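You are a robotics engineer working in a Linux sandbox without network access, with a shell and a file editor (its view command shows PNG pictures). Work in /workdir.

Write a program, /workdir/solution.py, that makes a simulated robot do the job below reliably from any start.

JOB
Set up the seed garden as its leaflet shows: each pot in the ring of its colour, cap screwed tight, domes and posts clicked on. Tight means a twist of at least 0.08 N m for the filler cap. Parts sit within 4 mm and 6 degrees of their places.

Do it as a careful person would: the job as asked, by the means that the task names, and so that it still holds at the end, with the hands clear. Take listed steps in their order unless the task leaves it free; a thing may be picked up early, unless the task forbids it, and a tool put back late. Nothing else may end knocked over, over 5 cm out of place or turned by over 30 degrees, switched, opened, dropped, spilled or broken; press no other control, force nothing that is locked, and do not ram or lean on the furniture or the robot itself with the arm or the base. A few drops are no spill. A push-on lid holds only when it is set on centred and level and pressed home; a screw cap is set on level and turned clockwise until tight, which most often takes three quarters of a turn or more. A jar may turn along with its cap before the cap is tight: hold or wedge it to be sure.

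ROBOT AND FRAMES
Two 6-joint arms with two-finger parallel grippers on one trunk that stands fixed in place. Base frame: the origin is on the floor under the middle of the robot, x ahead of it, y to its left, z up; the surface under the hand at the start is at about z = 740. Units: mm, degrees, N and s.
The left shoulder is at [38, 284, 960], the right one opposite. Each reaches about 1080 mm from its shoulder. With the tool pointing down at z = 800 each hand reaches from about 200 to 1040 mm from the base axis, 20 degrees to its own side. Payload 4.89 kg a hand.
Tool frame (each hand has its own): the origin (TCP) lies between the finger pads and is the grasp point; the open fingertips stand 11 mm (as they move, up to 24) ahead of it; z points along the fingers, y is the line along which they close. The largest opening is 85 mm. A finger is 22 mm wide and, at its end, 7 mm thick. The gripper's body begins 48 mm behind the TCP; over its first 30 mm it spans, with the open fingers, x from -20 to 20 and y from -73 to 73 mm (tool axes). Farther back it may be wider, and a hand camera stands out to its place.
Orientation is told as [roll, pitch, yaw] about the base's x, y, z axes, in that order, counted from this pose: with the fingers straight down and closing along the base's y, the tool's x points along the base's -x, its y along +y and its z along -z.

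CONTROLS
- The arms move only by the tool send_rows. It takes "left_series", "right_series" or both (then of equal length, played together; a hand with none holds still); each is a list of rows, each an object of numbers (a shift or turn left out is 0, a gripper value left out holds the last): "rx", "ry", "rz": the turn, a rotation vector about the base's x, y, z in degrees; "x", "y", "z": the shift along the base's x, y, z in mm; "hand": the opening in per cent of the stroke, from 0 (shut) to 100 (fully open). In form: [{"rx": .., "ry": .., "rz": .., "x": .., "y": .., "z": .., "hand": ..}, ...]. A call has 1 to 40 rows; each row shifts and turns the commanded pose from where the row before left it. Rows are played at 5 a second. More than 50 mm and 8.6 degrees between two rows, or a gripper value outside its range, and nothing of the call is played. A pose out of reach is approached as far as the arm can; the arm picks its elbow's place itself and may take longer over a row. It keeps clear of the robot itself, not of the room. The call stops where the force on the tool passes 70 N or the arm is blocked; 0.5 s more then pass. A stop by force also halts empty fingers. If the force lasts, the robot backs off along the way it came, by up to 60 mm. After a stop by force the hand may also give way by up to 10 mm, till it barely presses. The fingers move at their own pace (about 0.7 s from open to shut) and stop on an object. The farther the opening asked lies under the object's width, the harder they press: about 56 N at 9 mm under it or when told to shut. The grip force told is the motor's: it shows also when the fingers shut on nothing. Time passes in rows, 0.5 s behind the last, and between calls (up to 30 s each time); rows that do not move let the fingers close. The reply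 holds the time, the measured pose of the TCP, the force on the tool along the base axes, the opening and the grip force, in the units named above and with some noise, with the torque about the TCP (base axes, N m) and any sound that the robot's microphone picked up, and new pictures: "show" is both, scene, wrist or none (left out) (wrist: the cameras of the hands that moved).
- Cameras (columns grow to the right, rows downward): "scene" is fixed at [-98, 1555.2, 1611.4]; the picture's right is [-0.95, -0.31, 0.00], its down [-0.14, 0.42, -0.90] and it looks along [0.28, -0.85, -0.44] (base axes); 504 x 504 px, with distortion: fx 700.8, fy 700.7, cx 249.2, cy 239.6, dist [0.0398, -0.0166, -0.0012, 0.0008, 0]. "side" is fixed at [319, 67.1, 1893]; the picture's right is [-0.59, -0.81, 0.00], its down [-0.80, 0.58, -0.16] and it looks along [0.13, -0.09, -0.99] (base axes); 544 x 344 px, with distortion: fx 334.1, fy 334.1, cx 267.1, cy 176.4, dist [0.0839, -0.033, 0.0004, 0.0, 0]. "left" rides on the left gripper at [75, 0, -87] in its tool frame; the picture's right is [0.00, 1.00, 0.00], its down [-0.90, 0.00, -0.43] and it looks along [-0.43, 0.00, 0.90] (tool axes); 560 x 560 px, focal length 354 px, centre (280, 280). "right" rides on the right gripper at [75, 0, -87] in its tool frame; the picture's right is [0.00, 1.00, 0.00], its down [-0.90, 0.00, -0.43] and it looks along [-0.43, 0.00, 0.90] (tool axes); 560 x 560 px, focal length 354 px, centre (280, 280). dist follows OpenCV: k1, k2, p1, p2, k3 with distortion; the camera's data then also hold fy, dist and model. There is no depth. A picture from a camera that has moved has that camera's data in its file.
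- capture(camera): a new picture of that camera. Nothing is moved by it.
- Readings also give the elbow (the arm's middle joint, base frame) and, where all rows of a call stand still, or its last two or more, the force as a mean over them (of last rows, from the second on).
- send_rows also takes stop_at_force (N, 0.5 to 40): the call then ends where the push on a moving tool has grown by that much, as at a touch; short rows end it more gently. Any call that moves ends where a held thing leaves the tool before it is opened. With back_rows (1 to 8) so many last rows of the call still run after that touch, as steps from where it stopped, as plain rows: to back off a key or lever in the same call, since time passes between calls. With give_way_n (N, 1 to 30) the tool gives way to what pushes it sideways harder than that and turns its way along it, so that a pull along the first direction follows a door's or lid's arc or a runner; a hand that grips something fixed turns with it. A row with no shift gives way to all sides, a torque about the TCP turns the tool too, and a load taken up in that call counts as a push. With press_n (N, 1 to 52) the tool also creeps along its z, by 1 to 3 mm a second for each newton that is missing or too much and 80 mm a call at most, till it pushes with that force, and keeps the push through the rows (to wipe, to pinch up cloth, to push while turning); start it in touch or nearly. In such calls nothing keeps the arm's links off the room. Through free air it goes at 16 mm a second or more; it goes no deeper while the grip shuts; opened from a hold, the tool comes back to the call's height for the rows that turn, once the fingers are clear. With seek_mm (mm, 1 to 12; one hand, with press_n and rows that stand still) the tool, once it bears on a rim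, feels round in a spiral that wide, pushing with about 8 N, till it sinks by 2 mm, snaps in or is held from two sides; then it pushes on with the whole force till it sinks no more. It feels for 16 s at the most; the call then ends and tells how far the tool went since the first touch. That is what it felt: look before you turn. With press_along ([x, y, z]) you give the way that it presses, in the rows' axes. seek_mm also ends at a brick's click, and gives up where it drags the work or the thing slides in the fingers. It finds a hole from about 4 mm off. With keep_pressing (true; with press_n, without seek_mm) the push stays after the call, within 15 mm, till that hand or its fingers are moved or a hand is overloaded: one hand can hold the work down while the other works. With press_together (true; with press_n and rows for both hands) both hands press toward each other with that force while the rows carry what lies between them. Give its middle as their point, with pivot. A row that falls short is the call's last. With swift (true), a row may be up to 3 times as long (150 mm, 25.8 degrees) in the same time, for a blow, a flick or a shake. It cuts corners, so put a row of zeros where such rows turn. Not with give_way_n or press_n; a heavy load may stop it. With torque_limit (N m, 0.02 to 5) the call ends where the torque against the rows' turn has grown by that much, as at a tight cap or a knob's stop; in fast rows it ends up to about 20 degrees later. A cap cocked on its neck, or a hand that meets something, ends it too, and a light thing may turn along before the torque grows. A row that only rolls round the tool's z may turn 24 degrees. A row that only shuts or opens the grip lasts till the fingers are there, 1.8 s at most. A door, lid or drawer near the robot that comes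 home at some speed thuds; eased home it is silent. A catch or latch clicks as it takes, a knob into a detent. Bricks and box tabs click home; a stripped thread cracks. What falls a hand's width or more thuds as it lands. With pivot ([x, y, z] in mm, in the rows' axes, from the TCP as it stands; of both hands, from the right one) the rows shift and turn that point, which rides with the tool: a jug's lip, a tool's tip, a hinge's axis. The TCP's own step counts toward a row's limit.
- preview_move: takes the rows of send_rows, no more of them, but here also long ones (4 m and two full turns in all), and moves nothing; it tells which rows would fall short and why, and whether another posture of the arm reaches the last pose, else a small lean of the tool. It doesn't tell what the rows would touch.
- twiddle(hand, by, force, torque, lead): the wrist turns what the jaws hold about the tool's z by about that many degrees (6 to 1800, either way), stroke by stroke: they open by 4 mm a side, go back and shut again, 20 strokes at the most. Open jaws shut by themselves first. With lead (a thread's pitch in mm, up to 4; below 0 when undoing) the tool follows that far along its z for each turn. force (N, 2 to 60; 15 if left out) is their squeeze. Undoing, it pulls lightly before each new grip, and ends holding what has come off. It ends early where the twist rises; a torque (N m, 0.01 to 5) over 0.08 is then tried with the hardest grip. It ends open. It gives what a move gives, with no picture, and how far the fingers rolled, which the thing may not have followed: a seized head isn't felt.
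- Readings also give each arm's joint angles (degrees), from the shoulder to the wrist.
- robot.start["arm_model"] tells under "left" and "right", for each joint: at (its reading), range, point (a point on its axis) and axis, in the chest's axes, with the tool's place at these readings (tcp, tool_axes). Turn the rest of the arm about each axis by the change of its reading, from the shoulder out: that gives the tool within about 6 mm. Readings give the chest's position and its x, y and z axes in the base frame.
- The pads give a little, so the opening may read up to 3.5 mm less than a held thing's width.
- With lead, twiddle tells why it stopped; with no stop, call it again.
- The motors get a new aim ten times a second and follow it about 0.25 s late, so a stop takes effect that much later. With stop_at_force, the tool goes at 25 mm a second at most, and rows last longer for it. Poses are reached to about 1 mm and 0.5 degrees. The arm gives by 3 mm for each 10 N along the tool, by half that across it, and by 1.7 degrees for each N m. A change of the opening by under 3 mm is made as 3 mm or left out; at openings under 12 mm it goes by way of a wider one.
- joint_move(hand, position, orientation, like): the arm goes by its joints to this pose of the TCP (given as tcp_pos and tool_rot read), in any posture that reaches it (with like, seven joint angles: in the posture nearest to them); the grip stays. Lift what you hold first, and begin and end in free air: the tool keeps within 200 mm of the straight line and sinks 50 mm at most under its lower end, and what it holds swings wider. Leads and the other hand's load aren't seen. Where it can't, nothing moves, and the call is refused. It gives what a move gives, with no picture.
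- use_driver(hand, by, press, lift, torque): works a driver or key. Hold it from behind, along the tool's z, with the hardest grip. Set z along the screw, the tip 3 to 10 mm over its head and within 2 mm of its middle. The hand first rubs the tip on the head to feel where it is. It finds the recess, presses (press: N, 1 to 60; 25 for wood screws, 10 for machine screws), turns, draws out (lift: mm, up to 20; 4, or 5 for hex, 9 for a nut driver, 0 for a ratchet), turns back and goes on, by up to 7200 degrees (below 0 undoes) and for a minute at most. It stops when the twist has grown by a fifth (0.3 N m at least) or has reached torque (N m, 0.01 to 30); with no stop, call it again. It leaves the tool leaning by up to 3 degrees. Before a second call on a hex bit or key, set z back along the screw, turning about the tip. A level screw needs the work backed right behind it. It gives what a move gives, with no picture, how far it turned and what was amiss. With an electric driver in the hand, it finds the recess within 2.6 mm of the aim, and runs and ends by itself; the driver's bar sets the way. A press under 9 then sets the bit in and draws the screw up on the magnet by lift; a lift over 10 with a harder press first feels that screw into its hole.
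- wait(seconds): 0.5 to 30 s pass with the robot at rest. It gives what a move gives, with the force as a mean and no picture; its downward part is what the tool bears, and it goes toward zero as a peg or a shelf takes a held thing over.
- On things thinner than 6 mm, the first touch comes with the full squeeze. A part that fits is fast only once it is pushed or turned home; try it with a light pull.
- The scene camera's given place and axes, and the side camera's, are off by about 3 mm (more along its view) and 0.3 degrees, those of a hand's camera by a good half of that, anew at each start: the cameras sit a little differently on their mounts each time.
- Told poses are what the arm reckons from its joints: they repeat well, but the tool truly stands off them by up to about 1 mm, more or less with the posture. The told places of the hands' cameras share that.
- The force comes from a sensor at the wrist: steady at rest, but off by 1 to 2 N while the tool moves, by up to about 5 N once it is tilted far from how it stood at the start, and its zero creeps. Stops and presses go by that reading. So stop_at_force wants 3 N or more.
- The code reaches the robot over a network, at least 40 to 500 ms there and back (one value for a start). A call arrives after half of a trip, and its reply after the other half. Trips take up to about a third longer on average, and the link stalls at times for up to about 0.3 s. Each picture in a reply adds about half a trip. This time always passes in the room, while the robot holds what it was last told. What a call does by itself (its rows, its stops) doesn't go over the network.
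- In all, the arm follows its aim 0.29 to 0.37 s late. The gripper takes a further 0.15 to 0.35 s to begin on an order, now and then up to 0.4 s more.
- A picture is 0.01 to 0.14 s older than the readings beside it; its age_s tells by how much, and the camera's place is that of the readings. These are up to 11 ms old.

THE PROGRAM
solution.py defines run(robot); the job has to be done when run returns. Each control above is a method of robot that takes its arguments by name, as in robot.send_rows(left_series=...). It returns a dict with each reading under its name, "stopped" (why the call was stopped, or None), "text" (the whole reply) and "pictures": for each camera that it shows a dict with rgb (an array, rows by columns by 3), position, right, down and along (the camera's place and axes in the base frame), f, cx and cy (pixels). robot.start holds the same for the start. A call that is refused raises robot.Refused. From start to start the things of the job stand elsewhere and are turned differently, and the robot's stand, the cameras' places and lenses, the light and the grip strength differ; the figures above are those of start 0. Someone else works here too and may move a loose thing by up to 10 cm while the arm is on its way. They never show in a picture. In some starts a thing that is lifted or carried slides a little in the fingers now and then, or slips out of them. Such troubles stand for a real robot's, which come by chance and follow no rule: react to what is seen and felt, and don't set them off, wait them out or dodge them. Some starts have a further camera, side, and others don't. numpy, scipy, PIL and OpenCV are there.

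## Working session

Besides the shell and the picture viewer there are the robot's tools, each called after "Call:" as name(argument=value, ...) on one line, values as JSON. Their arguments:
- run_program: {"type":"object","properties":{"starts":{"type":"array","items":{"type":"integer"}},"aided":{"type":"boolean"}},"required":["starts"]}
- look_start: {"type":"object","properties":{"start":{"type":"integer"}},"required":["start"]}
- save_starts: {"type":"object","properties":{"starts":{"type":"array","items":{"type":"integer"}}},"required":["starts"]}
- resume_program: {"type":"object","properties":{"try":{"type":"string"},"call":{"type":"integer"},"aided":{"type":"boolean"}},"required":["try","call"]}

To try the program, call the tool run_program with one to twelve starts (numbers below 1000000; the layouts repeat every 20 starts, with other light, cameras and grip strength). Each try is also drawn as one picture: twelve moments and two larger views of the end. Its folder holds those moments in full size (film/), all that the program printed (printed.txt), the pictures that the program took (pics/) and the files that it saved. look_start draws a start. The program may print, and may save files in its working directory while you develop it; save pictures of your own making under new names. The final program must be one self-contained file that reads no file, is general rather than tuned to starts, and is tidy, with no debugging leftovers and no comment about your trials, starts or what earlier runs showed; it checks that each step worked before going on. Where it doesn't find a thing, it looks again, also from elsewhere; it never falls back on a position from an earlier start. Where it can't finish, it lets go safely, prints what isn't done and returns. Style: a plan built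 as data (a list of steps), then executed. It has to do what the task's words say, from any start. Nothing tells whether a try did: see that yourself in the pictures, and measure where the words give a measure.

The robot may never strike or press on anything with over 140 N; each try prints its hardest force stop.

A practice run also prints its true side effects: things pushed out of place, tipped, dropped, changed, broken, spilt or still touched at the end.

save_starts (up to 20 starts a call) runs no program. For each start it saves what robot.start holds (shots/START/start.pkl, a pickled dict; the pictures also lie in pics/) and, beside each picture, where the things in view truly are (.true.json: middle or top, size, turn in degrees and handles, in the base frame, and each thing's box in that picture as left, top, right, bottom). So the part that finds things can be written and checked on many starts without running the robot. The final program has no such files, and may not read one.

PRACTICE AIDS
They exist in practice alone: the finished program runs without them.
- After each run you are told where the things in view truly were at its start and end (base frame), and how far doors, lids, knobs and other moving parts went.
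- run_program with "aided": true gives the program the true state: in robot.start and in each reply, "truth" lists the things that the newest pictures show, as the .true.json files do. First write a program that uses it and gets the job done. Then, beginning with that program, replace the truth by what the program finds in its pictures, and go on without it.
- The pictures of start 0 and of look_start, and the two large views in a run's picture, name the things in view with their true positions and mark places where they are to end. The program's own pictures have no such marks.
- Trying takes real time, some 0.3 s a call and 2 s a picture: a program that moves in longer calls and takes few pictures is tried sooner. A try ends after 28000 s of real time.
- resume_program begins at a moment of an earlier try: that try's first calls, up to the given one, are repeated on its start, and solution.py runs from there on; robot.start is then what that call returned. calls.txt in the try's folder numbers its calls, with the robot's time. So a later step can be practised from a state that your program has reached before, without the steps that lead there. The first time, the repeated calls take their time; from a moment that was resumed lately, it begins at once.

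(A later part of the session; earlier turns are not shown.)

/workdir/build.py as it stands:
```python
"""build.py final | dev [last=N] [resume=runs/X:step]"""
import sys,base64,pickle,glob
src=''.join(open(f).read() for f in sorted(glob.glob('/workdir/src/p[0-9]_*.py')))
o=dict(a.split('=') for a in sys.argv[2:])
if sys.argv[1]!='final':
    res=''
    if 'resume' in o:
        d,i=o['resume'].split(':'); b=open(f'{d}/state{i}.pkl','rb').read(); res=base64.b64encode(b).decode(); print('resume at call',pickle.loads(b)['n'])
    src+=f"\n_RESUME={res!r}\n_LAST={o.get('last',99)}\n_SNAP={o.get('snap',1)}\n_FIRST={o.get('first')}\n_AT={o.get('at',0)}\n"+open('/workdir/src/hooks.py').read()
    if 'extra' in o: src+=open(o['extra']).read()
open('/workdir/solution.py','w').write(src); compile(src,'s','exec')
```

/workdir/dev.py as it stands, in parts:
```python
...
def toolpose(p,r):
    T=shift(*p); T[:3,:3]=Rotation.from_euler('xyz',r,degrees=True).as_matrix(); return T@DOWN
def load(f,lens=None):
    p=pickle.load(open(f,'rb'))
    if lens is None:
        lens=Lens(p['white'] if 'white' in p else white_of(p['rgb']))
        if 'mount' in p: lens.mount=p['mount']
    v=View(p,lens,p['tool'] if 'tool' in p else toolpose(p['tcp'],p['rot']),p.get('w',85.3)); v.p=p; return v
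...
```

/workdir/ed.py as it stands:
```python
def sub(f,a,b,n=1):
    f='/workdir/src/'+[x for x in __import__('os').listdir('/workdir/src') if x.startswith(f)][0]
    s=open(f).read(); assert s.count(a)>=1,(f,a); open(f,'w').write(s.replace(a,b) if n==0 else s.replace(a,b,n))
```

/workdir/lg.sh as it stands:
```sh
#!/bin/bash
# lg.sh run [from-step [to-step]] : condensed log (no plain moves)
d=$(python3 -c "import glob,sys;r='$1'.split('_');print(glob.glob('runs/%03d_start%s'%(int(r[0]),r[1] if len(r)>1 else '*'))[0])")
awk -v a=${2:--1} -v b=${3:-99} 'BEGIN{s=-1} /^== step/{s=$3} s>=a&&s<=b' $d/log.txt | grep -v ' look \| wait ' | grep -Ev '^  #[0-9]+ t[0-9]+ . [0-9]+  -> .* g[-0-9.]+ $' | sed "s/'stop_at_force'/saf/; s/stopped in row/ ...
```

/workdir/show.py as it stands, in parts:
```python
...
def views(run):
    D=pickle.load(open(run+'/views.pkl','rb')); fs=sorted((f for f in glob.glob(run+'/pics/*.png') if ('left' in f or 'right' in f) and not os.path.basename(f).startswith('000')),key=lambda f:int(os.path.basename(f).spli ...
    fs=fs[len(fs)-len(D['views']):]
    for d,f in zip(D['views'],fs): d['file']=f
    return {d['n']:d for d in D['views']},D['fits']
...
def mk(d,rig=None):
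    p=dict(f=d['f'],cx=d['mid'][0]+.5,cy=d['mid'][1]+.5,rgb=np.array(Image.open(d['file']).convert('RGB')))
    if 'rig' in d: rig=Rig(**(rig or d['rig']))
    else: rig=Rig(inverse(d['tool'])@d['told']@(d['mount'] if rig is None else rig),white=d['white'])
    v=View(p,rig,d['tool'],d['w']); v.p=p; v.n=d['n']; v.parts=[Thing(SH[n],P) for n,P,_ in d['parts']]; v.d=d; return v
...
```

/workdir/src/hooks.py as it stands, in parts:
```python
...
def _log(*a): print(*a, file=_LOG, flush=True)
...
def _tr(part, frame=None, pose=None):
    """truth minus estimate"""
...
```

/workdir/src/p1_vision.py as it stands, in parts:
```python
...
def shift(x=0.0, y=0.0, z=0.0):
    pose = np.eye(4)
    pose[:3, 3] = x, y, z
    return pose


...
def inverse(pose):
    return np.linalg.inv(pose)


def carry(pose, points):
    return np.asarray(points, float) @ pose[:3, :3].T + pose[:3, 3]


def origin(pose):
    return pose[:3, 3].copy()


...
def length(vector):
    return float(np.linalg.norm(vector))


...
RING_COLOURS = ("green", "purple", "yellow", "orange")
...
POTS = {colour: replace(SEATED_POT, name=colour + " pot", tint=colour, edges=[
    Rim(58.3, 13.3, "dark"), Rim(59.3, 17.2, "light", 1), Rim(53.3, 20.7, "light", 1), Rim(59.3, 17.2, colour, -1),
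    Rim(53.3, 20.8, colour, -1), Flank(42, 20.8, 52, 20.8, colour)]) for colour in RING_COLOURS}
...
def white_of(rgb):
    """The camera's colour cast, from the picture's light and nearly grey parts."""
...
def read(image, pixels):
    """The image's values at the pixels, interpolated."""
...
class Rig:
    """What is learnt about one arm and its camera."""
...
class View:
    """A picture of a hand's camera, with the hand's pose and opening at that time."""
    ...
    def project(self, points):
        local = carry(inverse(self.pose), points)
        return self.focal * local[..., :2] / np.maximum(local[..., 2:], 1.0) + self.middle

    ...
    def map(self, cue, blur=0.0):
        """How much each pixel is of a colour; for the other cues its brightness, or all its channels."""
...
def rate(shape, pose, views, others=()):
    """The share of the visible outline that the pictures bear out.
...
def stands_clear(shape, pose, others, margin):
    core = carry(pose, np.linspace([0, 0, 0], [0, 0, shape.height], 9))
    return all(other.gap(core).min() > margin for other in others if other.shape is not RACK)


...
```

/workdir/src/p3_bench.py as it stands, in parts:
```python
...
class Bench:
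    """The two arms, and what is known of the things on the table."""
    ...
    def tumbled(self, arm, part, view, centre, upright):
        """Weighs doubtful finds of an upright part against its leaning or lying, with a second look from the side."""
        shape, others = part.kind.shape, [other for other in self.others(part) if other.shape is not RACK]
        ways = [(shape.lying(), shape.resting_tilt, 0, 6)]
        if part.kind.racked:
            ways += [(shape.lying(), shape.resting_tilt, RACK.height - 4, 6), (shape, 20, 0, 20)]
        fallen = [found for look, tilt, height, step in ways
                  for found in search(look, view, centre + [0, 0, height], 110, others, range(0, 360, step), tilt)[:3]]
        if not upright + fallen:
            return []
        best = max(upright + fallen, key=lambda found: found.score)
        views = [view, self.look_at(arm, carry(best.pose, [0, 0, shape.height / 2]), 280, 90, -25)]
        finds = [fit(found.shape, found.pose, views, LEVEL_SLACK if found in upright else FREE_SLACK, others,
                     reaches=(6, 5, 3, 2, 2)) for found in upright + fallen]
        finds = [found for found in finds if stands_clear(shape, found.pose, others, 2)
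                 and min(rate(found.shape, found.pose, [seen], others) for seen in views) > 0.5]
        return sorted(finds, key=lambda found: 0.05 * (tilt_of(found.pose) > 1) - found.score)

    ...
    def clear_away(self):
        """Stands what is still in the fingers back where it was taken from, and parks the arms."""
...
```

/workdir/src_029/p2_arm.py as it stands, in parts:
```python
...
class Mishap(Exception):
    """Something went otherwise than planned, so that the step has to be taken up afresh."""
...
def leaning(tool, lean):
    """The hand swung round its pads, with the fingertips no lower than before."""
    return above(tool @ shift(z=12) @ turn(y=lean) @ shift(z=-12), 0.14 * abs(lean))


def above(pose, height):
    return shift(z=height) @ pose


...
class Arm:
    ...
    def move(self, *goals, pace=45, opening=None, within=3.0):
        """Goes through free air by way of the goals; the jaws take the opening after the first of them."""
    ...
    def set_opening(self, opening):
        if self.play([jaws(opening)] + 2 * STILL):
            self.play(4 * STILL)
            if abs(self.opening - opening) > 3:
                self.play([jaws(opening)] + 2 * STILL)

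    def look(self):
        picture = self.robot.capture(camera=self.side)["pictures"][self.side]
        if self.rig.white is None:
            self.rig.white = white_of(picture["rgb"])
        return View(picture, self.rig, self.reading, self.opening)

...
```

```bash
cd /workdir && W=220 ./lg.sh 31_14 | head -70
```

```text
== step 7 green pot -> deck  (call 290, real 890s)
     search green pot #293 z751 0.8s 0.15 [695 -233 751]; 0.13 [655 -224 751]
     search green pot #293 z741 0.7s 0.18 [629 -186 741]; 0.16 [633 -235 741]
     search green pot #293 z751 3.4s 0.40 [679 -156 762]; 0.34 [602 -202 762]
     search green pot #293 z769 3.5s 0.31 [639 -229 780]; 0.30 [653 -247 780]
     search green pot #293 z751 1.0s 0.20 [622 -251 755]; 0.17 [612 -191 755]
     fit green pot [293, 296] 0.00 [679.8 -155.0 760.6] h-149.6 l80.1 d[1.0 1.1 -1.3] 
     fit green pot [293, 296] 0.00 [603.2 -201.2 761.2] h28.0 l81.5 d[1.1 0.5 -1.0] 
     fit green pot [293, 296] 0.00 [642.1 -202.9 764.5] h-81.5 l76.3 d[0.2 -3.3 1.8] 
     fit green pot [293, 296] 0.00 [638.8 -229.7 782.0] h101.9 l77.5 d[-0.0 -1.1 2.1] 
     fit green pot [293, 296] 0.00 [651.6 -247.5 782.2] h128.0 l78.6 d[-1.5 -0.7 1.9] 
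     fit green pot [293, 296] 0.00 [594.5 -206.9 777.0] h31.9 l81.2 d[1.4 1.3 -3.0] 
     fit green pot [293, 296] 0.00 [623.3 -252.5 753.6] h75.4 l21.1 d[0.9 -1.6 -1.0] 
     fit green pot [293, 296] 0.00 [610.9 -190.8 753.3] h-58.4 l22.9 d[-1.1 0.4 -1.3] 
     fit green pot [293, 296] 0.00 [640.2 -194.8 754.0] h136.0 l20.5 d[0.5 0.0 -0.8] 
     search green pot #299 z751 0.9s 0.17 [594 -214 751]; 0.17 [540 -187 751]
     search green pot #299 z741 1.0s 0.20 [520 -183 741]; 0.17 [603 -214 741]
     search green pot #299 z751 3.4s 0.37 [564 -158 763]; 0.33 [564 -159 762]
     search green pot #299 z769 3.4s 0.32 [536 -189 780]; 0.30 [541 -172 780]
     search green pot #299 z751 1.1s 0.18 [520 -198 755]; 0.16 [507 -198 755]
     fit green pot [299, 302] 0.00 [564.6 -157.7 761.7] h-146.2 l79.6 d[0.9 0.6 -0.9] 
     fit green pot [299, 302] 0.00 [563.9 -157.6 762.7] h-148.3 l75.6 d[0.0 0.9 0.3] 
     fit green pot [299, 302] 0.00 [490.5 -201.9 763.4] h31.1 l76.8 d[-0.5 0.6 0.9] 
     fit green pot [299, 302] 0.00 [532.9 -190.2 783.9] h-157.9 l74.3 d[-3.3 -1.4 4.0] 
     fit green pot [299, 302] 0.00 [541.1 -172.3 778.4] h-127.4 l76.4 d[0.2 -0.6 -1.7] 
     fit green pot [299, 302] 0.00 [528.9 -229.5 777.9] h101.8 l78.8 d[0.6 -0.5 -1.9] 
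     fit green pot [299, 302] 0.00 [518.7 -197.5 755.8] h100.9 l19.3 d[-1.3 0.7 1.1] 
     fit green pot [299, 302] 0.00 [506.8 -196.7 755.8] h63.9 l20.2 d[-0.6 0.9 1.0] 
     fit green pot [299, 302] 0.00 [534.1 -233.6 756.6] h-178.1 l16.3 d[-1.4 -0.4 1.8] 
     search green pot #305 z751 0.6s 0.19 [606 -70 751]; 0.18 [685 -64 751]
     search green pot #305 z741 0.7s 0.20 [685 -118 741]; 0.19 [611 -72 741]
     search green pot #305 z751 3.3s 0.41 [652 -113 763]; 0.39 [586 -61 763]
     search green pot #305 z769 3.3s 0.41 [640 -110 781]; 0.40 [643 -23 781]
     search green pot #305 z751 0.9s 0.23 [629 -47 755]; 0.22 [597 -94 755]
     fit green pot [305, 308] 0.00 [651.2 -113.6 763.7] h139.4 l75.9 d[-1.1 -0.2 0.8] 
     fit green pot [305, 308] 0.00 [585.6 -62.9 764.5] h29.4 l76.2 d[-0.5 -1.7 1.8] 
     fit green pot [305, 308] 0.00 [646.4 -111.2 763.7] h128.9 l77.4 d[-0.4 0.2 0.7] 
     fit green pot [305, 308] 0.00 [638.0 -107.9 782.2] h131.7 l74.3 d[-2.2 1.8 1.6] 
     fit green pot [305, 308] 0.00 [642.3 -22.0 783.1] h-139.0 l76.9 d[-0.9 0.6 2.4] 
     fit green pot [305, 308] 0.00 [578.9 -67.2 780.4] h34.1 l79.6 d[1.0 1.5 -0.5] 
     fit green pot [305, 308] 0.00 [623.8 -47.2 756.3] h164.0 l19.6 d[-5.1 -0.1 1.3] 
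     fit green pot [305, 308] 0.00 [597.4 -94.1 755.2] h44.2 l18.4 d[0.3 0.4 0.2] 
     fit green pot [305, 308] 0.00 [603.2 -98.5 756.3] h77.1 l18.3 d[-1.1 2.2 1.5] 
     search green pot #311 z751 0.7s 0.16 [614 -321 751]; 0.14 [688 -352 751]
     search green pot #311 z741 0.8s 0.14 [696 -350 741]; 0.14 [647 -362 741]
     search green pot #311 z751 3.3s 0.43 [662 -296 763]; 0.39 [664 -397 763]
     search green pot #311 z769 4.1s 0.41 [619 -379 781]; 0.37 [621 -313 781]
     search green pot #311 z751 1.2s 0.20 [599 -370 755]; 0.18 [610 -387 755]
     fit green pot [311, 314] 0.00 [661.1 -296.2 762.9] h-145.7 l76.7 d[-0.6 0.3 0.4] 
     fit green pot [311, 314] 0.00 [663.2 -395.8 763.2] h148.7 l76.4 d[-0.6 0.9 0.5] 
     fit green pot [311, 314] 0.00 [635.3 -368.1 764.5] h112.4 l72.1 d[-3.9 -0.6 2.1] 
     fit green pot [311, 314] 0.00 [619.1 -379.1 780.7] h129.0 l76.5 d[-0.0 -0.1 -0.3] 
     fit green pot [311, 314] 0.00 [620.4 -314.9 778.3] h-131.6 l74.4 d[-0.5 -1.4 -2.6] 
     fit green pot [311, 314] 0.00 [583.8 -332.1 779.5] h-48.9 l77.2 d[-1.5 -0.0 -0.6] 
     fit green pot [311, 314] 0.00 [600.2 -370.9 752.6] h37.4 l18.8 d[1.7 -0.5 -2.5] 
     fit green pot [311, 314] 0.00 [607.6 -386.9 755.7] h77.1 l21.1 d[-2.3 0.5 1.1] 
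     fit green pot [311, 314] 0.00 [653.6 -380.9 755.3] h122.9 l19.9 d[-1.1 1.2 0.3] 
     search green pot #317 z751 0.6s 0.13 [697 -231 751]; 0.10 [681 -213 751]
     search green pot #317 z741 0.5s 0.14 [689 -182 741]; 0.11 [686 -216 741]
     search green pot #317 z751 3.2s 0.34 [657 -202 763]; 0.32 [719 -167 763]
     search green pot #317 z769 3.3s 0.38 [708 -244 780]; 0.32 [696 -230 780]
     search green pot #317 z751 1.0s 0.22 [703 -186 755]; 0.20 [670 -235 755]
     fit green pot [317, 320] 0.00 [656.1 -201.5 765.4] h29.1 l76.3 d[-1.3 0.1 2.0] 
     fit green pot [317, 320] 0.00 [718.2 -166.5 766.1] h-133.2 l74.8 d[-1.1 0.5 2.8] 
     fit green pot [317, 320] 0.00 [716.8 -248.1 763.3] h114.0 l82.2 d[0.8 0.9 0.5] 
     fit green pot [317, 320] 0.00 [708.0 -244.9 780.3] h122.0 l80.6 d[0.4 -0.4 -0.2] 
     fit green pot [317, 320] 0.00 [696.9 -229.3 781.2] h100.5 l79.3 d[0.6 0.9 1.0] 
     fit green pot [317, 320] 0.00 [711.0 -169.5 778.4] h-128.5 l79.5 d[0.6 0.1 -1.4] 
     fit green pot [317, 320] 0.00 [702.7 -186.0 754.0] h163.0 l20.0 d[0.2 0.4 -0.7] 
     fit green pot [317, 320] 0.00 [670.7 -234.7 755.1] h42.3 l18.7 d[0.4 0.1 0.1] 
```

View /workdir/runs/031_start14/film.png

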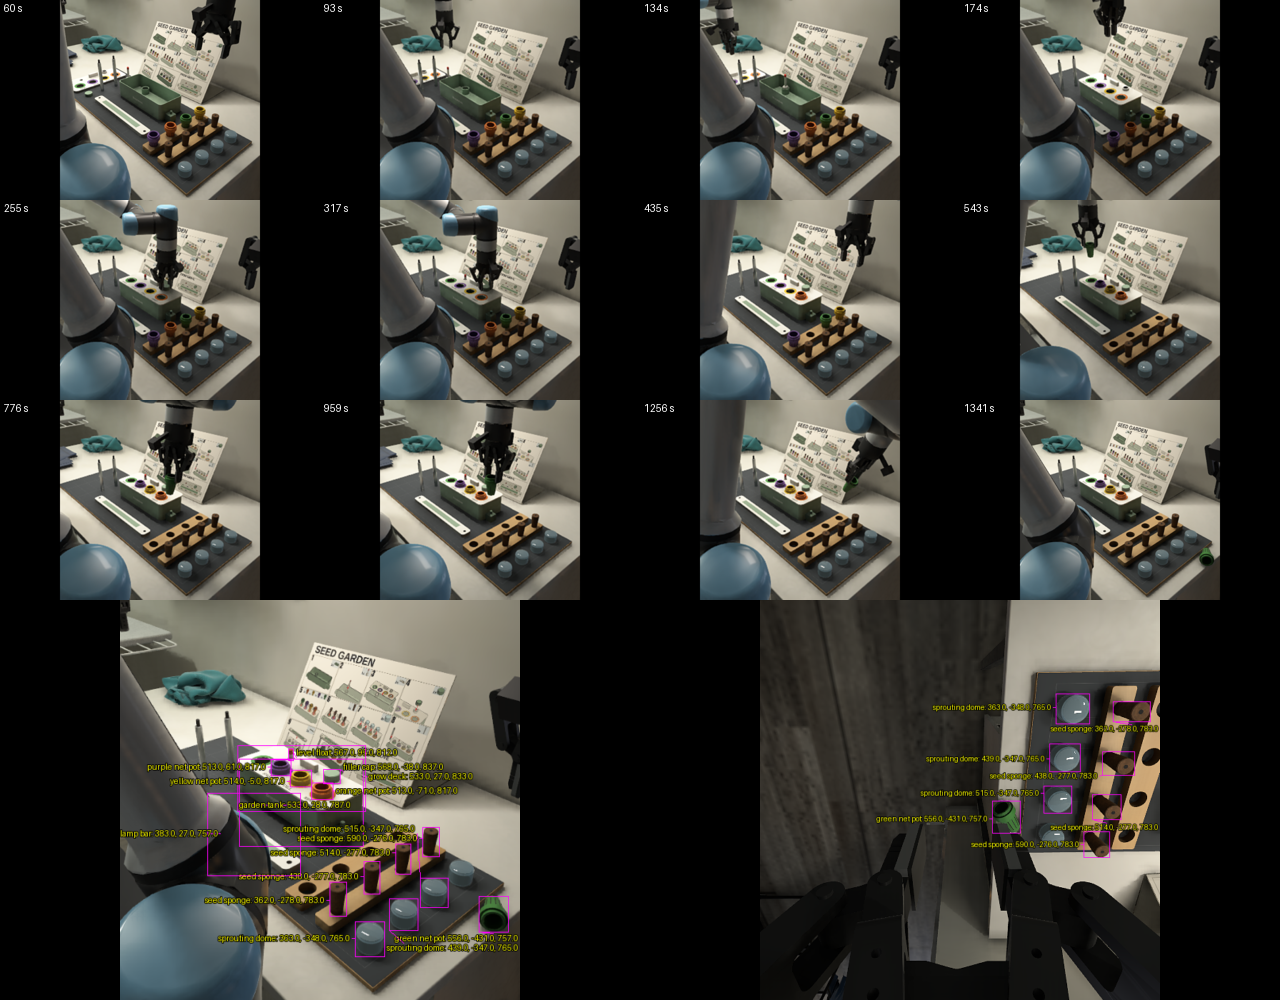

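```bash
cd /workdir && cat > /tmp/e.py <<'E'
from ed import sub
sub('p3','''        finds = [found for found in finds if stands_clear(shape, found.pose, others, 2)
                 and min(rate(found.shape, found.pose, [seen], others) for seen in views) > 0.5]''',
'''        finds = [found for found in finds if stands_clear(shape, found.pose, others, 2)
                 and min(rate(found.shape, found.pose, [seen], others) for seen in views) > 0.85 * part.kind.sure]''')
E
PYTHONPATH=. python3 /tmp/e.py
cat > x_slip.py <<'E'

_DROP = {"float", "cap", "orange pot", "purple pot", "green pot", "sponge 2", "sponge 3", "dome 1", "dome 3", "post 1"}
_fe0 = Bench.fetch
def _fe(self, part):
    arm = _fe0(self, part)
    if part.name in _DROP:
        _DROP.discard(part.name)
        rng = _S.setdefault("rng", np.random.default_rng(int(abs(self.robot.start["left_tcp_pos"][0] * 10))))
        h, l = rng.uniform(35, 85), rng.uniform(1, 6)
        arm.move(leaning(above(arm.aim, h), l))
        arm.load = None; part.lost = True
        arm.set_opening(part.kind.width + 25)
        arm.move(above(arm.aim, 60))
        arm.look()
        _log("DROPPED", part.name, round(h), round(l), _tr(part, pose=part.home))
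        raise Mishap("practice drop")
    return arm
Bench.fetch = _fe
def persist(bench, action, *arguments):
    if arguments and not all(bench.parts[n].fitted for n in arguments[0].onto): return True
    for _ in range(5):
        try:
            action(bench, *arguments); return True
        except (Mishap, bench.robot.Refused) as mishap:
            if "practice" not in str(mishap): print(mishap)
    _log("FAILED"); print("FAILED", arguments and arguments[0].part)
    bench.clear_away()
    return True
E
python3 build.py dev extra=x_slip.py
```

```text
(no output)
```

Call:
run_program(starts=[14,3,7], aided=true)

```text
start 14: the program ran to its end; ended at 1525 s after 773 calls; force stops 0; side effects: none; picture: runs/032_start14/film.png
truly, at the start (base frame, mm): garden tank middle [533.0, 29.0, 787.0], turned -89.0 degrees; level float middle [585.0, 257.0, 790.0], turned -89.0 degrees; grow deck middle [469.0, 373.0, 765.0], turned 1.0 degrees; green net pot middle [513.0, -207.0, 780.0], turned -89.0 degrees; seed sponge middle [362.0, -278.0, 783.0], turned -89.0 degrees; purple net pot middle [361.0, -208.0, 780.0], turned -89.0 degrees; seed sponge middle [438.0, -277.0, 783.0], turned -89.0 degrees; yellow net pot middle [589.0, -206.0, 780.0], turned -89.0 degrees; seed sponge middle [514.0, -277.0, 783.0], turned -89.0 degrees; orange net pot middle [437.0, -207.0, 780.0], turned -89.0 degrees; seed sponge middle [590.0, -276.0, 783.0], turned -89.0 degrees; lamp bar middle [383.0, 27.0, 757.0], turned -89.0 degrees; filler cap middle [365.0, 255.0, 758.0], turned -89.0 degrees; sprouting dome middle [363.0, -348.0, 765.0], turned -89.0 degrees; sprouting dome middle [439.0, -347.0, 765.0], turned -89.0 degrees; sprouting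 dome middle [515.0, -347.0, 765.0], turned -89.0 degrees
truly, at the end (base frame, mm): garden tank middle [537.0, 28.0, 787.0], turned -88.0 degrees; level float middle [527.0, 277.0, 760.0], turned -121.0 degrees; grow deck middle [538.0, 29.0, 833.0], turned -88.0 degrees; green net pot middle [515.0, 127.0, 817.0], turned -111.0 degrees; seed sponge middle [514.0, 128.0, 823.0], turned -86.0 degrees; purple net pot middle [518.0, 60.0, 817.0], turned -144.0 degrees; seed sponge middle [521.0, -70.0, 823.0], turned -87.0 degrees; yellow net pot middle [520.0, -5.0, 817.0], turned -133.0 degrees; seed sponge middle [518.0, 61.0, 823.0], turned -73.0 degrees; orange net pot middle [521.0, -71.0, 817.0], turned -80.0 degrees; seed sponge middle [520.0, -6.0, 823.0], turned -132.0 degrees; lamp bar middle [383.0, 27.0, 757.0], turned -89.0 degrees; filler cap middle [574.0, -36.0, 837.0], turned 57.0 degrees; sprouting dome middle [520.0, -5.0, 857.0], turned -84.0 degrees; sprouting dome middle [515.0, 127.0, 857.0], turned 92.0 degrees; sprouting dome middle [521.0, -71.0, 857.0], turned 150.0 degrees
there is no room to take hold of the float
there is no room to take hold of the float
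there is no room to take hold of the float
there is no room to take hold of the float
FAILED float
the float has been moved
the post 1 is nowhere to be seen
the post 1 is nowhere to be seen
there is no room to take hold of the post 1
FAILED post 1
The seed garden is set up.

start 3: the program ran to its end; ended at 1792 s after 892 calls; force stops 0; side effects: none; picture: runs/032_start3/film.png
truly, at the start (base frame, mm): garden tank middle [520.0, 144.0, 787.0], turned -87.0 degrees; level float middle [564.0, 374.0, 790.0], turned -87.0 degrees; grow deck middle [444.0, 486.0, 765.0], turned 3.0 degrees; green net pot middle [508.0, -92.0, 780.0], turned -87.0 degrees; seed sponge middle [359.0, -168.0, 783.0], turned -87.0 degrees; purple net pot middle [356.0, -99.0, 780.0], turned -87.0 degrees; seed sponge middle [435.0, -165.0, 783.0], turned -87.0 degrees; yellow net pot middle [584.0, -88.0, 780.0], turned -87.0 degrees; seed sponge middle [511.0, -162.0, 783.0], turned -87.0 degrees; orange net pot middle [432.0, -95.0, 780.0], turned -87.0 degrees; seed sponge middle [587.0, -158.0, 783.0], turned -87.0 degrees; lamp bar middle [370.0, 137.0, 757.0], turned -87.0 degrees; filler cap middle [345.0, 364.0, 758.0], turned -87.0 degrees; sprouting dome middle [363.0, -238.0, 765.0], turned -87.0 degrees; sprouting dome middle [438.0, -235.0, 765.0], turned -87.0 degrees; sprouting dome middle [514.0, -232.0, 765.0], turned -87.0 degrees
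truly, at the end (base frame, mm): garden tank middle [520.0, 144.0, 787.0], turned -87.0 degrees; level float middle [552.0, 212.0, 812.0], turned -47.0 degrees; grow deck middle [519.0, 144.0, 833.0], turned -87.0 degrees; green net pot middle [494.0, 241.0, 817.0], turned -128.0 degrees; seed sponge middle [497.0, 176.0, 823.0], turned -72.0 degrees; purple net pot middle [498.0, 177.0, 817.0], turned -122.0 degrees; seed sponge middle [506.0, 45.0, 823.0], turned -84.0 degrees; yellow net pot middle [501.0, 110.0, 817.0], turned -129.0 degrees; seed sponge middle [494.0, 242.0, 823.0], turned -82.0 degrees; orange net pot middle [506.0, 44.0, 817.0], turned -69.0 degrees; seed sponge middle [676.0, -156.0, 774.0], turned -102.0 degrees; lamp bar middle [370.0, 137.0, 757.0], turned -87.0 degrees; filler cap middle [557.0, 80.0, 837.0], turned 65.0 degrees; sprouting dome middle [506.0, 44.0, 857.0], turned -85.0 degrees; sprouting dome middle [494.0, 241.0, 857.0], turned -145.0 degrees; sprouting dome middle [498.0, 177.0, 857.0], turned -86.0 degrees
nowhere to be seen: orange pot
the sponge 2 is nowhere to be seen
the sponge 2 is nowhere to be seen
the sponge 2 is nowhere to be seen
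the sponge 2 is nowhere to be seen
FAILED sponge 2
the sponge 3 does not sit in its place
there is no room to take hold of the post 1
there is no room to take hold of the post 1
there is no room to take hold of the post 1
there is no room to take hold of the post 1
FAILED post 1
The seed garden is set up.

start 7: the program ran to its end; ended at 1392 s after 746 calls; force stops 0; side effects: none; picture: runs/032_start7/film.png
truly, at the start (base frame, mm): garden tank middle [507.0, 47.0, 787.0], turned -90.0 degrees; level float middle [562.0, 275.0, 790.0], turned -90.0 degrees; grow deck middle [447.0, 392.0, 765.0], turned 0.0 degrees; green net pot middle [486.0, -188.0, 780.0], turned -90.0 degrees; seed sponge middle [334.0, -258.0, 783.0], turned -90.0 degrees; purple net pot middle [334.0, -188.0, 780.0], turned -90.0 degrees; seed sponge middle [410.0, -258.0, 783.0], turned -90.0 degrees; yellow net pot middle [562.0, -188.0, 780.0], turned -90.0 degrees; seed sponge middle [486.0, -258.0, 783.0], turned -90.0 degrees; orange net pot middle [410.0, -188.0, 780.0], turned -90.0 degrees; seed sponge middle [562.0, -258.0, 783.0], turned -90.0 degrees; lamp bar middle [357.0, 47.0, 757.0], turned -90.0 degrees; filler cap middle [342.0, 275.0, 758.0], turned -90.0 degrees; sprouting dome middle [334.0, -328.0, 765.0], turned -90.0 degrees; sprouting dome middle [410.0, -328.0, 765.0], turned -90.0 degrees; sprouting dome middle [486.0, -328.0, 765.0], turned -90.0 degrees
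truly, at the end (base frame, mm): garden tank middle [508.0, 47.0, 787.0], turned -90.0 degrees; level float middle [496.0, 292.0, 760.0], turned 4.0 degrees; grow deck middle [508.0, 47.0, 833.0], turned -90.0 degrees; green net pot middle [486.0, 146.0, 817.0], turned -68.0 degrees; seed sponge middle [486.0, 147.0, 823.0], turned -90.0 degrees; purple net pot middle [489.0, 80.0, 817.0], turned -132.0 degrees; seed sponge middle [487.0, -51.0, 823.0], turned -89.0 degrees; yellow net pot middle [487.0, 14.0, 817.0], turned 46.0 degrees; seed sponge middle [504.0, -301.0, 761.0], turned 88.0 degrees; orange net pot middle [487.0, -52.0, 817.0], turned -99.0 degrees; seed sponge middle [487.0, 14.0, 823.0], turned -121.0 degrees; lamp bar middle [357.0, 47.0, 757.0], turned -90.0 degrees; filler cap middle [542.0, -19.0, 837.0], turned 56.0 degrees; sprouting dome middle [487.0, -52.0, 857.0], turned -131.0 degrees; sprouting dome middle [486.0, 146.0, 857.0], turned -105.0 degrees; sprouting dome middle [489.0, 80.0, 857.0], turned -30.0 degrees
there is no room to take hold of the float
there is no room to take hold of the float
there is no room to take hold of the float
there is no room to take hold of the float
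FAILED float
there is no room to take hold of the sponge 3
there is no room to take hold of the sponge 3
there is no room to take hold of the sponge 3
there is no room to take hold of the sponge 3
FAILED sponge 3
the float has been moved
the post 1 is nowhere to be seen
there is no room to take hold of the post 1
there is no room to take hold of the post 1
FAILED post 1
The seed garden is set up.
```

```bash
cd /workdir; for s in 14 3 7; do echo "--- $s"; grep -E "DROPPED|FAILED|MISHAP" runs/032_start$s/log.txt | grep -v practice | uniq | cut -c1-110; done; grep -n "nowhere to be seen: orange" -B14 runs/032_start3/log.txt | grep search | cut -c1-150
```

```text
--- 14
DROPPED float 69 1  TRUE[-42 36 -25] tilt88
  MISHAP there is no room to take hold of the float
FAILED
DROPPED cap 74 3  TRUE[-2 1 1] tilt0
DROPPED orange pot 77 3  TRUE[-2 -1 1] tilt0
DROPPED purple pot 54 5  TRUE[10 -1 3] tilt69
DROPPED green pot 41 3  TRUE[-1 -0 1] tilt1
DROPPED sponge 2 51 6  TRUE[-77 -2 0] tilt0
DROPPED sponge 3 58 4  TRUE[25 -5 -5] tilt86
DROPPED dome 1 37 6  TRUE[-3 -0 0] tilt0
DROPPED dome 3 80 5  TRUE[-153 -3 0] tilt0
  MISHAP the float has been moved
DROPPED post 1 71 5 
  MISHAP the post 1 is nowhere to be seen
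  MISHAP there is no room to take hold of the post 1
FAILED
--- 3
  MISHAP nowhere to be seen: orange pot
DROPPED float 59 4  TRUE[-2 4 2] tilt0
DROPPED cap 79 2  TRUE[-0 2 2] tilt0
DROPPED orange pot 64 1  TRUE[-1 -2 2] tilt0
DROPPED purple pot 62 3  TRUE[8 -1 9] tilt25
DROPPED green pot 73 5  TRUE[8 -2 9] tilt25
DROPPED sponge 2 57 4  TRUE[-78 -5 2] tilt0
  MISHAP the sponge 2 is nowhere to be seen
FAILED
DROPPED sponge 3 40 6  TRUE[25 -2 -3] tilt86
  MISHAP the sponge 3 does not sit in its place
DROPPED dome 1 46 4  TRUE[-1 -2 1] tilt0
DROPPED dome 3 73 5  TRUE[-2 -1 1] tilt0
DROPPED post 1 54 5 
  MISHAP there is no room to take hold of the post 1
FAILED
--- 7
DROPPED float 35 6  TRUE[-44 40 -25] tilt88
  MISHAP there is no room to take hold of the float
FAILED
DROPPED cap 74 5  TRUE[-4 2 1] tilt0
DROPPED orange pot 77 5  TRUE[15 7 3] tilt69
DROPPED purple pot 58 2  TRUE[2 2 0] tilt0
DROPPED green pot 65 4  TRUE[13 6 3] tilt70
DROPPED sponge 2 78 5  TRUE[-75 1 0] tilt0
DROPPED sponge 3 47 4  TRUE[19 -43 -23] tilt86
  MISHAP there is no room to take hold of the sponge 3
FAILED
DROPPED dome 1 71 2  TRUE[1 2 -0] tilt0
DROPPED dome 3 46 2  TRUE[-0 2 -0] tilt0
  MISHAP the float has been moved
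DROPPED post 1 50 4 
  MISHAP the post 1 is nowhere to be seen
  MISHAP there is no room to take hold of the post 1
FAILED
```

```bash
cd /workdir && grep -n "orange" runs/032_start3/log.txt | head -12 | cut -c1-170; grep -n " look " runs/032_start3/log.txt | head -20 | tr '\n' ' '; W=170 ./lg.sh 32_14 0 0 | grep -A22 DROPPED | cut -c1-150 | head -30
```

```text
42:  MISHAP nowhere to be seen: orange pot
65:     search orange pot #57 z748 0.9s 0.75 [433 -93 748]; 0.17 [442 -94 748]; 0.00 [598 -126 748]; 0.00 [600 -155 748]; 0.00 [610 -101 748]
270:== step 4 orange pot -> deck  (call 245, real 1003s)
286:     follow orange pot [264] 0.68 [431.9 -95.3 750.9] h0.0 l0.0 d[-1.2 -1.9 0.0]  TRUE[0 0 -1] tilt0
290:     follow orange pot [264, 267] 0.63 [432.0 -95.1 750.9] h0.0 l0.0 d[0.0 0.1 0.0]  TRUE[0 0 -1] tilt0
297:DROPPED orange pot 64 1  TRUE[-1 -2 2] tilt0
299:== step 4 orange pot -> deck  (call 273, real 1069s)
302:     search orange pot #276 z751 1.0s 0.66 [432 -94 751]; 0.15 [468 -155 751]
303:     search orange pot #276 z741 0.9s 0.48 [433 -94 741]; 0.16 [470 -157 741]
304:     search orange pot #276 z751 9.7s 0.38 [474 -105 763]; 0.35 [473 -82 762]
305:     search orange pot #276 z769 10.0s 0.44 [472 -113 783]; 0.40 [475 -103 781]
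306:     search orange pot #276 z751 2.1s 0.49 [428 -110 755]; 0.47 [436 -111 755]
3:  #4 look left 6:  #7 look left 12:  #10 look left 16:  #14 look right 24:  #18 look left 26:  #21 look left 28:  #24 look left 30:  #27 look left 32:  #30 look left 35:  #34 look right 37:  #37 look right 39:  #40 look right 41:  #43 look right 45:  #47 look left 48:  #50 look left 55:  #53 look left 59:  #57 look right 70:  #62 look left 72:  #65 look left 74:  #68 look left DROPPED float 69 1  TRUE[-42 36 -25] tilt88
  MISHAP practice drop
== step 0 float -> tank  (call 43, real 172s)
     search float #46 z751 0.4s 0.24 [736 221 751]; 0.22 [561 287 751]
     search float #46 z741 0.2s 0.21 [562 277 741]
     search float #46 z751 10.8s 0.95 [573 267 767]; 0.94 [573 267 767]
     fit float [46, 49] 0.72 [573.8 266.3 764.2] h109.0 l89.2 d[0.4 -0.6 -2.6] 
     fit float [46, 49] 0.72 [573.8 266.3 764.4] h131.3 l89.3 d[0.6 -0.8 -2.4] 
     fit float [46, 49] 0.53 [728.1 147.4 765.7] h99.2 l99.3 d[0.2 -0.1 -0.2] 
  MISHAP there is no room to take hold of the float
== step 0 float -> tank  (call 49, real 201s)
  MISHAP there is no room to take hold of the float
== step 0 float -> tank  (call 49, real 201s)
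  MISHAP there is no room to take hold of the float
== step 0 float -> tank  (call 49, real 201s)
  MISHAP there is no room to take hold of the float
FAILED
```

```bash
cd /workdir && sed -n 14,23p runs/032_start3/log.txt | cut -c1-170; python3 show.py 32_3 t1.png 420 3 14r 34r 57r; python3 show.py 32_14 t2.png 420 3 46 49 42r; python3 -c "
import cv2,numpy as np
cv2.imwrite('t.png',np.vstack([cv2.imread('t1.png'),cv2.imread('t2.png')]))"
```

```text
  #11 t51 l 11  -> [400.5 520.9 1079.2] [0.0 0.3 0.0] F[-0.1 0.1 -0.3] T[0.150 0.010 -0.030] w85.2 g0.0 
  #13 t54 r 11  -> [509.9 -157.5 1067.7] [0.0 8.2 0.1] F[-0.3 0.7 0.1] T[0.050 -0.110 0.000] w85.2 g0.1 
  #14 look right
     search sponge #14 z748 0.4s 0.96 [436 -163 748]; 0.93 [588 -157 748]; 0.90 [360 -166 748]; 0.87 [512 -160 748]; 0.00 [441 -99 748]
     search dome #14 z748 0.5s 1.00 [363 -237 748]; 0.93 [592 -227 748]; 0.90 [516 -230 748]; 0.84 [439 -233 748]; 0.00 [515 -82 748]
     search green pot #14 z748 0.5s 0.75 [509 -90 749]; 0.00 [507 -13 748]; 0.00 [526 -62 748]; 0.00 [440 -98 748]; 0.00 [529 -21 748]
     search purple pot #14 z748 0.3s 0.75 [357 -97 749]; 0.00 [404 -172 748]; 0.00 [311 -121 748]; 0.00 [324 -95 748]; 0.00 [306 -20 748]
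     search yellow pot #14 z748 0.8s 0.68 [433 -93 749]; 0.57 [586 -86 748]; 0.00 [437 -123 748]; 0.00 [613 -103 748]; 0.00 [431 -183 748]
  #15 t61 r 11  -> [400.3 -519.8 1077.3] [-0.1 -0.2 0.1] F[-0.3 -0.7 0.2] T[-0.030 -0.030 -0.020] w85.2 g0.0 
  #17 t63 l 4  -> [406.8 443.3 1067.1] [0.1 8.0 0.0] F[-0.1 -0.4 -0.4] T[-0.060 -0.050 0.020] w85.2 g0.0 Traceback (most recent call last):
  File "/workdir/show.py", line 22, in <module>
    n=int(a.rstrip('crpz')); fs=[f for f in F if n in f[0]]; v=mk(V[n],fs[-1][4] if fs else None)
                                                                  ~^^^
KeyError: 42
```

View /workdir/t.png

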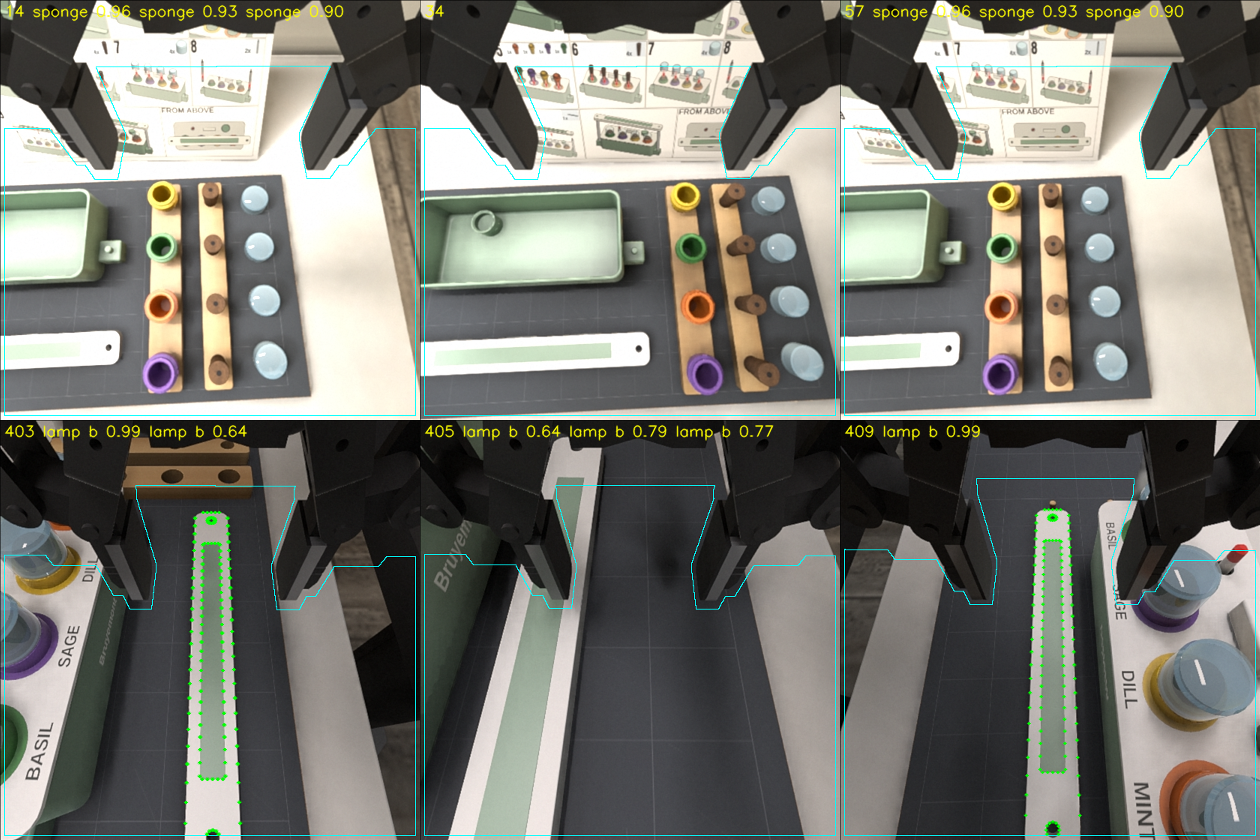

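```bash
cd /workdir && ls shots | tr '\n' ' '; ls shots/100 shots/100/pics; cat > t8.py <<'E'
from show import *
from multiprocessing import Pool
import json
def shares(v,pose):
    sh=POTS['green']; crown=v.project(carry(pose,sh.crown)); s=read(v.free,crown)
    if s.mean()<0.9: return None
    return {c: float(s@read(v.map(c),crown)/s.sum()) for c in RING_COLOURS}
def run_one(r):
    out=[]
    try: V,F=views(r)
    except Exception as e: return out
    ref=[d for d in V.values() if d['step']==0]
    if not ref: return out
    P={nm:p for n,p,nm in ref[-1]['parts'] if 'pot' in nm}
    for d in V.values():
        if d['step']>7 or d.get('load') or 'rig' not in d: continue
        v=None
        for nm,p in P.items():
            cur=[q for n,q,m in d['parts'] if m==nm]
            if d['step']>0 and (not cur or length(origin(cur[0])-origin(p))>6): continue
            if d['step']>0: p=cur[0]
            v=v or mk(d); s=shares(v,p)
            if s and length(origin(v.pose)-origin(p))<520: c=nm.split()[0]; out.append((os.path.basename(r),d['n'],c,s[c],max(x for k,x in s.items() if k!=c)))
    return out
def shot(dn):
    out=[]; st=pickle.load(open(dn+'/start.pkl','rb'))
    for side in ('left','right'):
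        p=st['pictures'][side]; tool=toolpose(st[side+'_tcp_pos'],st[side+'_tool_rot'])
        C=shift(*p['position']); C[:3,:3]=np.array([p['right'],p['down'],p['along']]).T
        v=View(p,Rig(inverse(tool)@C,white=white_of(p['rgb'])),tool,85.3)
        T=json.load(open(glob.glob(dn+f'/pics/*{side}*.true.json')[0])); T=T if isinstance(T,list) else T.get('things',T)
        for t in T:
            if 'net pot' in t['name']:
                c=t['name'].split()[0]; s=shares(v,shift(*t['centre'][:2],750.3))
                if s: out.append((dn,side,c,s[c],max(x for k,x in s.items() if k!=c)))
    return out
if __name__=='__main__':
    P=Pool(4); R=sum(P.map(run_one,sorted(glob.glob('runs/02[59]_*')+glob.glob('runs/032_*'))),[]); S=sum(P.map(shot,glob.glob('shots/*')),[])
    for nm,X in (('runs',R),('shots',S)):
      for c in RING_COLOURS:
        Y=[r for r in X if r[2]==c]; a=np.array([r[3:] for r in Y])
        if not len(a): continue
        print(nm,c,len(a),'own',np.percentile(a[:,0],[0,5,50]).round(2),'rival',np.percentile(a[:,1],[50,95,100]).round(2),'worst',[(r[0][-10:],r[1],round(r[3],2),round(r[4],2)) for r in sorted(Y,key=lambda r:r[3]-r[4])[:3]])
E
python3 t8.py
```

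```text
0 1 10 100 101 102 103 104 105 106 107 108 109 11 110 111 112 113 114 115 116 117 118 119 12 13 14 15 16 17 18 19 2 3 4 5 6 7 8 9 shots/100:
pics
start.pkl

shots/100/pics:
000_left.json
000_left.png
000_left.true.json
000_right.json
000_right.png
000_right.true.json
000_scene.json
000_scene.png
000_scene.true.json
000_side.json
000_side.png
000_side.true.json
runs green 279 own [0.34 0.57 0.95] rival [0.   0.   0.08] worst [('25_start16', 178, 0.34, 0.0), ('25_start16', 216, 0.35, 0.0), ('032_start7', 329, 0.39, 0.03)]
runs purple 130 own [0.38 0.9  1.  ] rival [0.   0.   0.18] worst [('032_start3', 347, 0.38, 0.18), ('032_start3', 350, 0.4, 0.1), ('25_start16', 248, 0.88, 0.0)]
runs yellow 191 own [0.91 0.98 1.  ] rival [0. 0. 0.] worst [('25_start12', 175, 0.91, 0.0), ('29_start14', 223, 0.93, 0.0), ('032_start3', 276, 0.94, 0.0)]
runs orange 129 own [0.45 0.88 1.  ] rival [0.   0.34 0.73] worst [('032_start3', 14, 0.57, 0.73), ('032_start3', 37, 0.73, 0.59), ('032_start3', 264, 0.86, 0.59)]
shots green 19 own [0.46 0.6  0.78] rival [0. 0. 0.] worst [('shots/18', 'right', 0.46, 0.0), ('shots/114', 'right', 0.62, 0.0), ('shots/15', 'right', 0.64, 0.0)]
shots purple 2 own [0.93 0.94 0.97] rival [0. 0. 0.] worst [('shots/12', 'right', 0.93, 0.0), ('shots/112', 'right', 1.0, 0.0)]
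shots yellow 35 own [0.96 0.96 1.  ] rival [0. 0. 0.] worst [('shots/12', 'right', 0.96, 0.0), ('shots/104', 'right', 0.96, 0.0), ('shots/103', 'right', 0.96, 0.0)]
shots orange 10 own [0.76 0.78 0.92] rival [0.   0.01 0.02] worst [('shots/112', 'right', 0.76, 0.0), ('shots/18', 'right', 0.81, 0.0), ('shots/118', 'right', 0.88, 0.0)]
```

```bash
cd /workdir && cat > t9.py <<'E'
import t8
from t8 import *
def shares(v,pose):
    sh=POTS['green']; crown=v.project(carry(pose,sh.crown)); s=read(v.free,crown)
    if s.mean()<0.9: return None
    hsv=cv2.cvtColor(read(v.rgb,crown).astype(np.float32)[None],cv2.COLOR_RGB2HSV)[0]
    class D(dict):
        def items(s): return [('x',0)]
    return D({c:hsv for c in RING_COLOURS})
t8.shares=shares
if __name__=='__main__':
    P=Pool(4); R=sum(P.map(t8.run_one,sorted(glob.glob('runs/02[59]_*')+glob.glob('runs/032_*'))),[])+sum(P.map(t8.shot,glob.glob('shots/*')),[])
    for c in RING_COLOURS:
        H=np.concatenate([r[3] for r in R if r[2]==c]); H=H[H[:,1]>0.2]
        for lo,hi in ((0.05,0.3),(0.3,0.82),(0.82,0.92),(0.92,0.97),(0.97,2)):
            h=H[(H[:,2]>=lo)&(H[:,2]<hi)]
            if len(h)>20: print(c,lo,hi,len(h),'hue',np.percentile(h[:,0],[1,10,50,90,99]).round(0),'sat',np.percentile(h[:,1],[1,10,50]).round(2))
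        m=[(np.median(r[3][:,0]),r[0][-8:],r[1]) for r in R if r[2]==c]; print('  medians',sorted(m)[:2],sorted(m)[-2:])
E
python3 t9.py
```

```text
green 0.05 0.3 9976 hue [ 87. 106. 116. 121. 124.] sat [0.32 0.46 0.55]
green 0.3 0.82 17808 hue [ 82. 114. 120. 126. 131.] sat [0.22 0.27 0.41]
green 0.82 0.92 457 hue [ 91. 109. 124. 132. 135.] sat [0.21 0.24 0.31]
green 0.92 0.97 109 hue [ 82.  92. 127. 134. 137.] sat [0.2  0.21 0.27]
green 0.97 2 44 hue [ 80. 129. 133. 135. 137.] sat [0.2  0.2  0.22]
  medians [(np.float32(84.2038), '2_start7', 329), (np.float32(106.140945), '_start16', 178)] [(np.float32(130.67892), '2_start3', 40), (np.float32(132.90811), '2_start3', 14)]
purple 0.05 0.3 2016 hue [262. 264. 268. 277. 284.] sat [0.34 0.43 0.55]
purple 0.3 0.82 9642 hue [261. 263. 265. 267. 275.] sat [0.31 0.37 0.44]
purple 0.82 0.92 366 hue [ 23. 262. 264. 266. 268.] sat [0.23 0.33 0.4 ]
purple 0.92 0.97 187 hue [ 25. 262. 264. 269. 273.] sat [0.25 0.29 0.4 ]
purple 0.97 2 412 hue [ 28. 262. 267. 274. 278.] sat [0.22 0.26 0.35]
  medians [(np.float32(29.976637), '2_start3', 347), (np.float32(262.44833), '_start16', 244)] [(np.float32(276.40695), '_start16', 248), (np.float32(276.45), '_start16', 172)]
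yellow 0.05 0.3 1852 hue [38. 41. 43. 46. 47.] sat [0.77 0.89 0.95]
yellow 0.3 0.82 16886 hue [41. 44. 46. 47. 48.] sat [0.47 0.59 0.75]
yellow 0.82 0.92 1621 hue [44. 45. 47. 50. 54.] sat [0.41 0.5  0.62]
yellow 0.92 0.97 613 hue [45. 46. 48. 55. 57.] sat [0.35 0.46 0.57]
yellow 0.97 2 704 hue [47. 49. 58. 60. 61.] sat [0.23 0.34 0.53]
  medians [(np.float32(42.97281), 'shots/6', 'right'), (np.float32(43.13172), 'hots/102', 'right')] [(np.float32(58.26277), '2_start3', 40), (np.float32(58.864044), '2_start3', 14)]
orange 0.05 0.3 1289 hue [ 9. 16. 22. 24. 30.] sat [0.39 0.85 0.93]
orange 0.3 0.82 9665 hue [17. 20. 23. 24. 26.] sat [0.43 0.56 0.74]
orange 0.82 0.92 1151 hue [17. 20. 22. 24. 27.] sat [0.43 0.5  0.58]
orange 0.92 0.97 562 hue [18. 21. 23. 27. 33.] sat [0.34 0.47 0.55]
orange 0.97 2 627 hue [18. 22. 29. 40. 48.] sat [0.22 0.3  0.47]
  medians [(np.float32(18.750961), 'hots/112', 'right'), (np.float32(19.395687), 'shots/14', 'right')] [(np.float32(31.40239), '2_start3', 37), (np.float32(36.882748), '2_start3', 14)]
```

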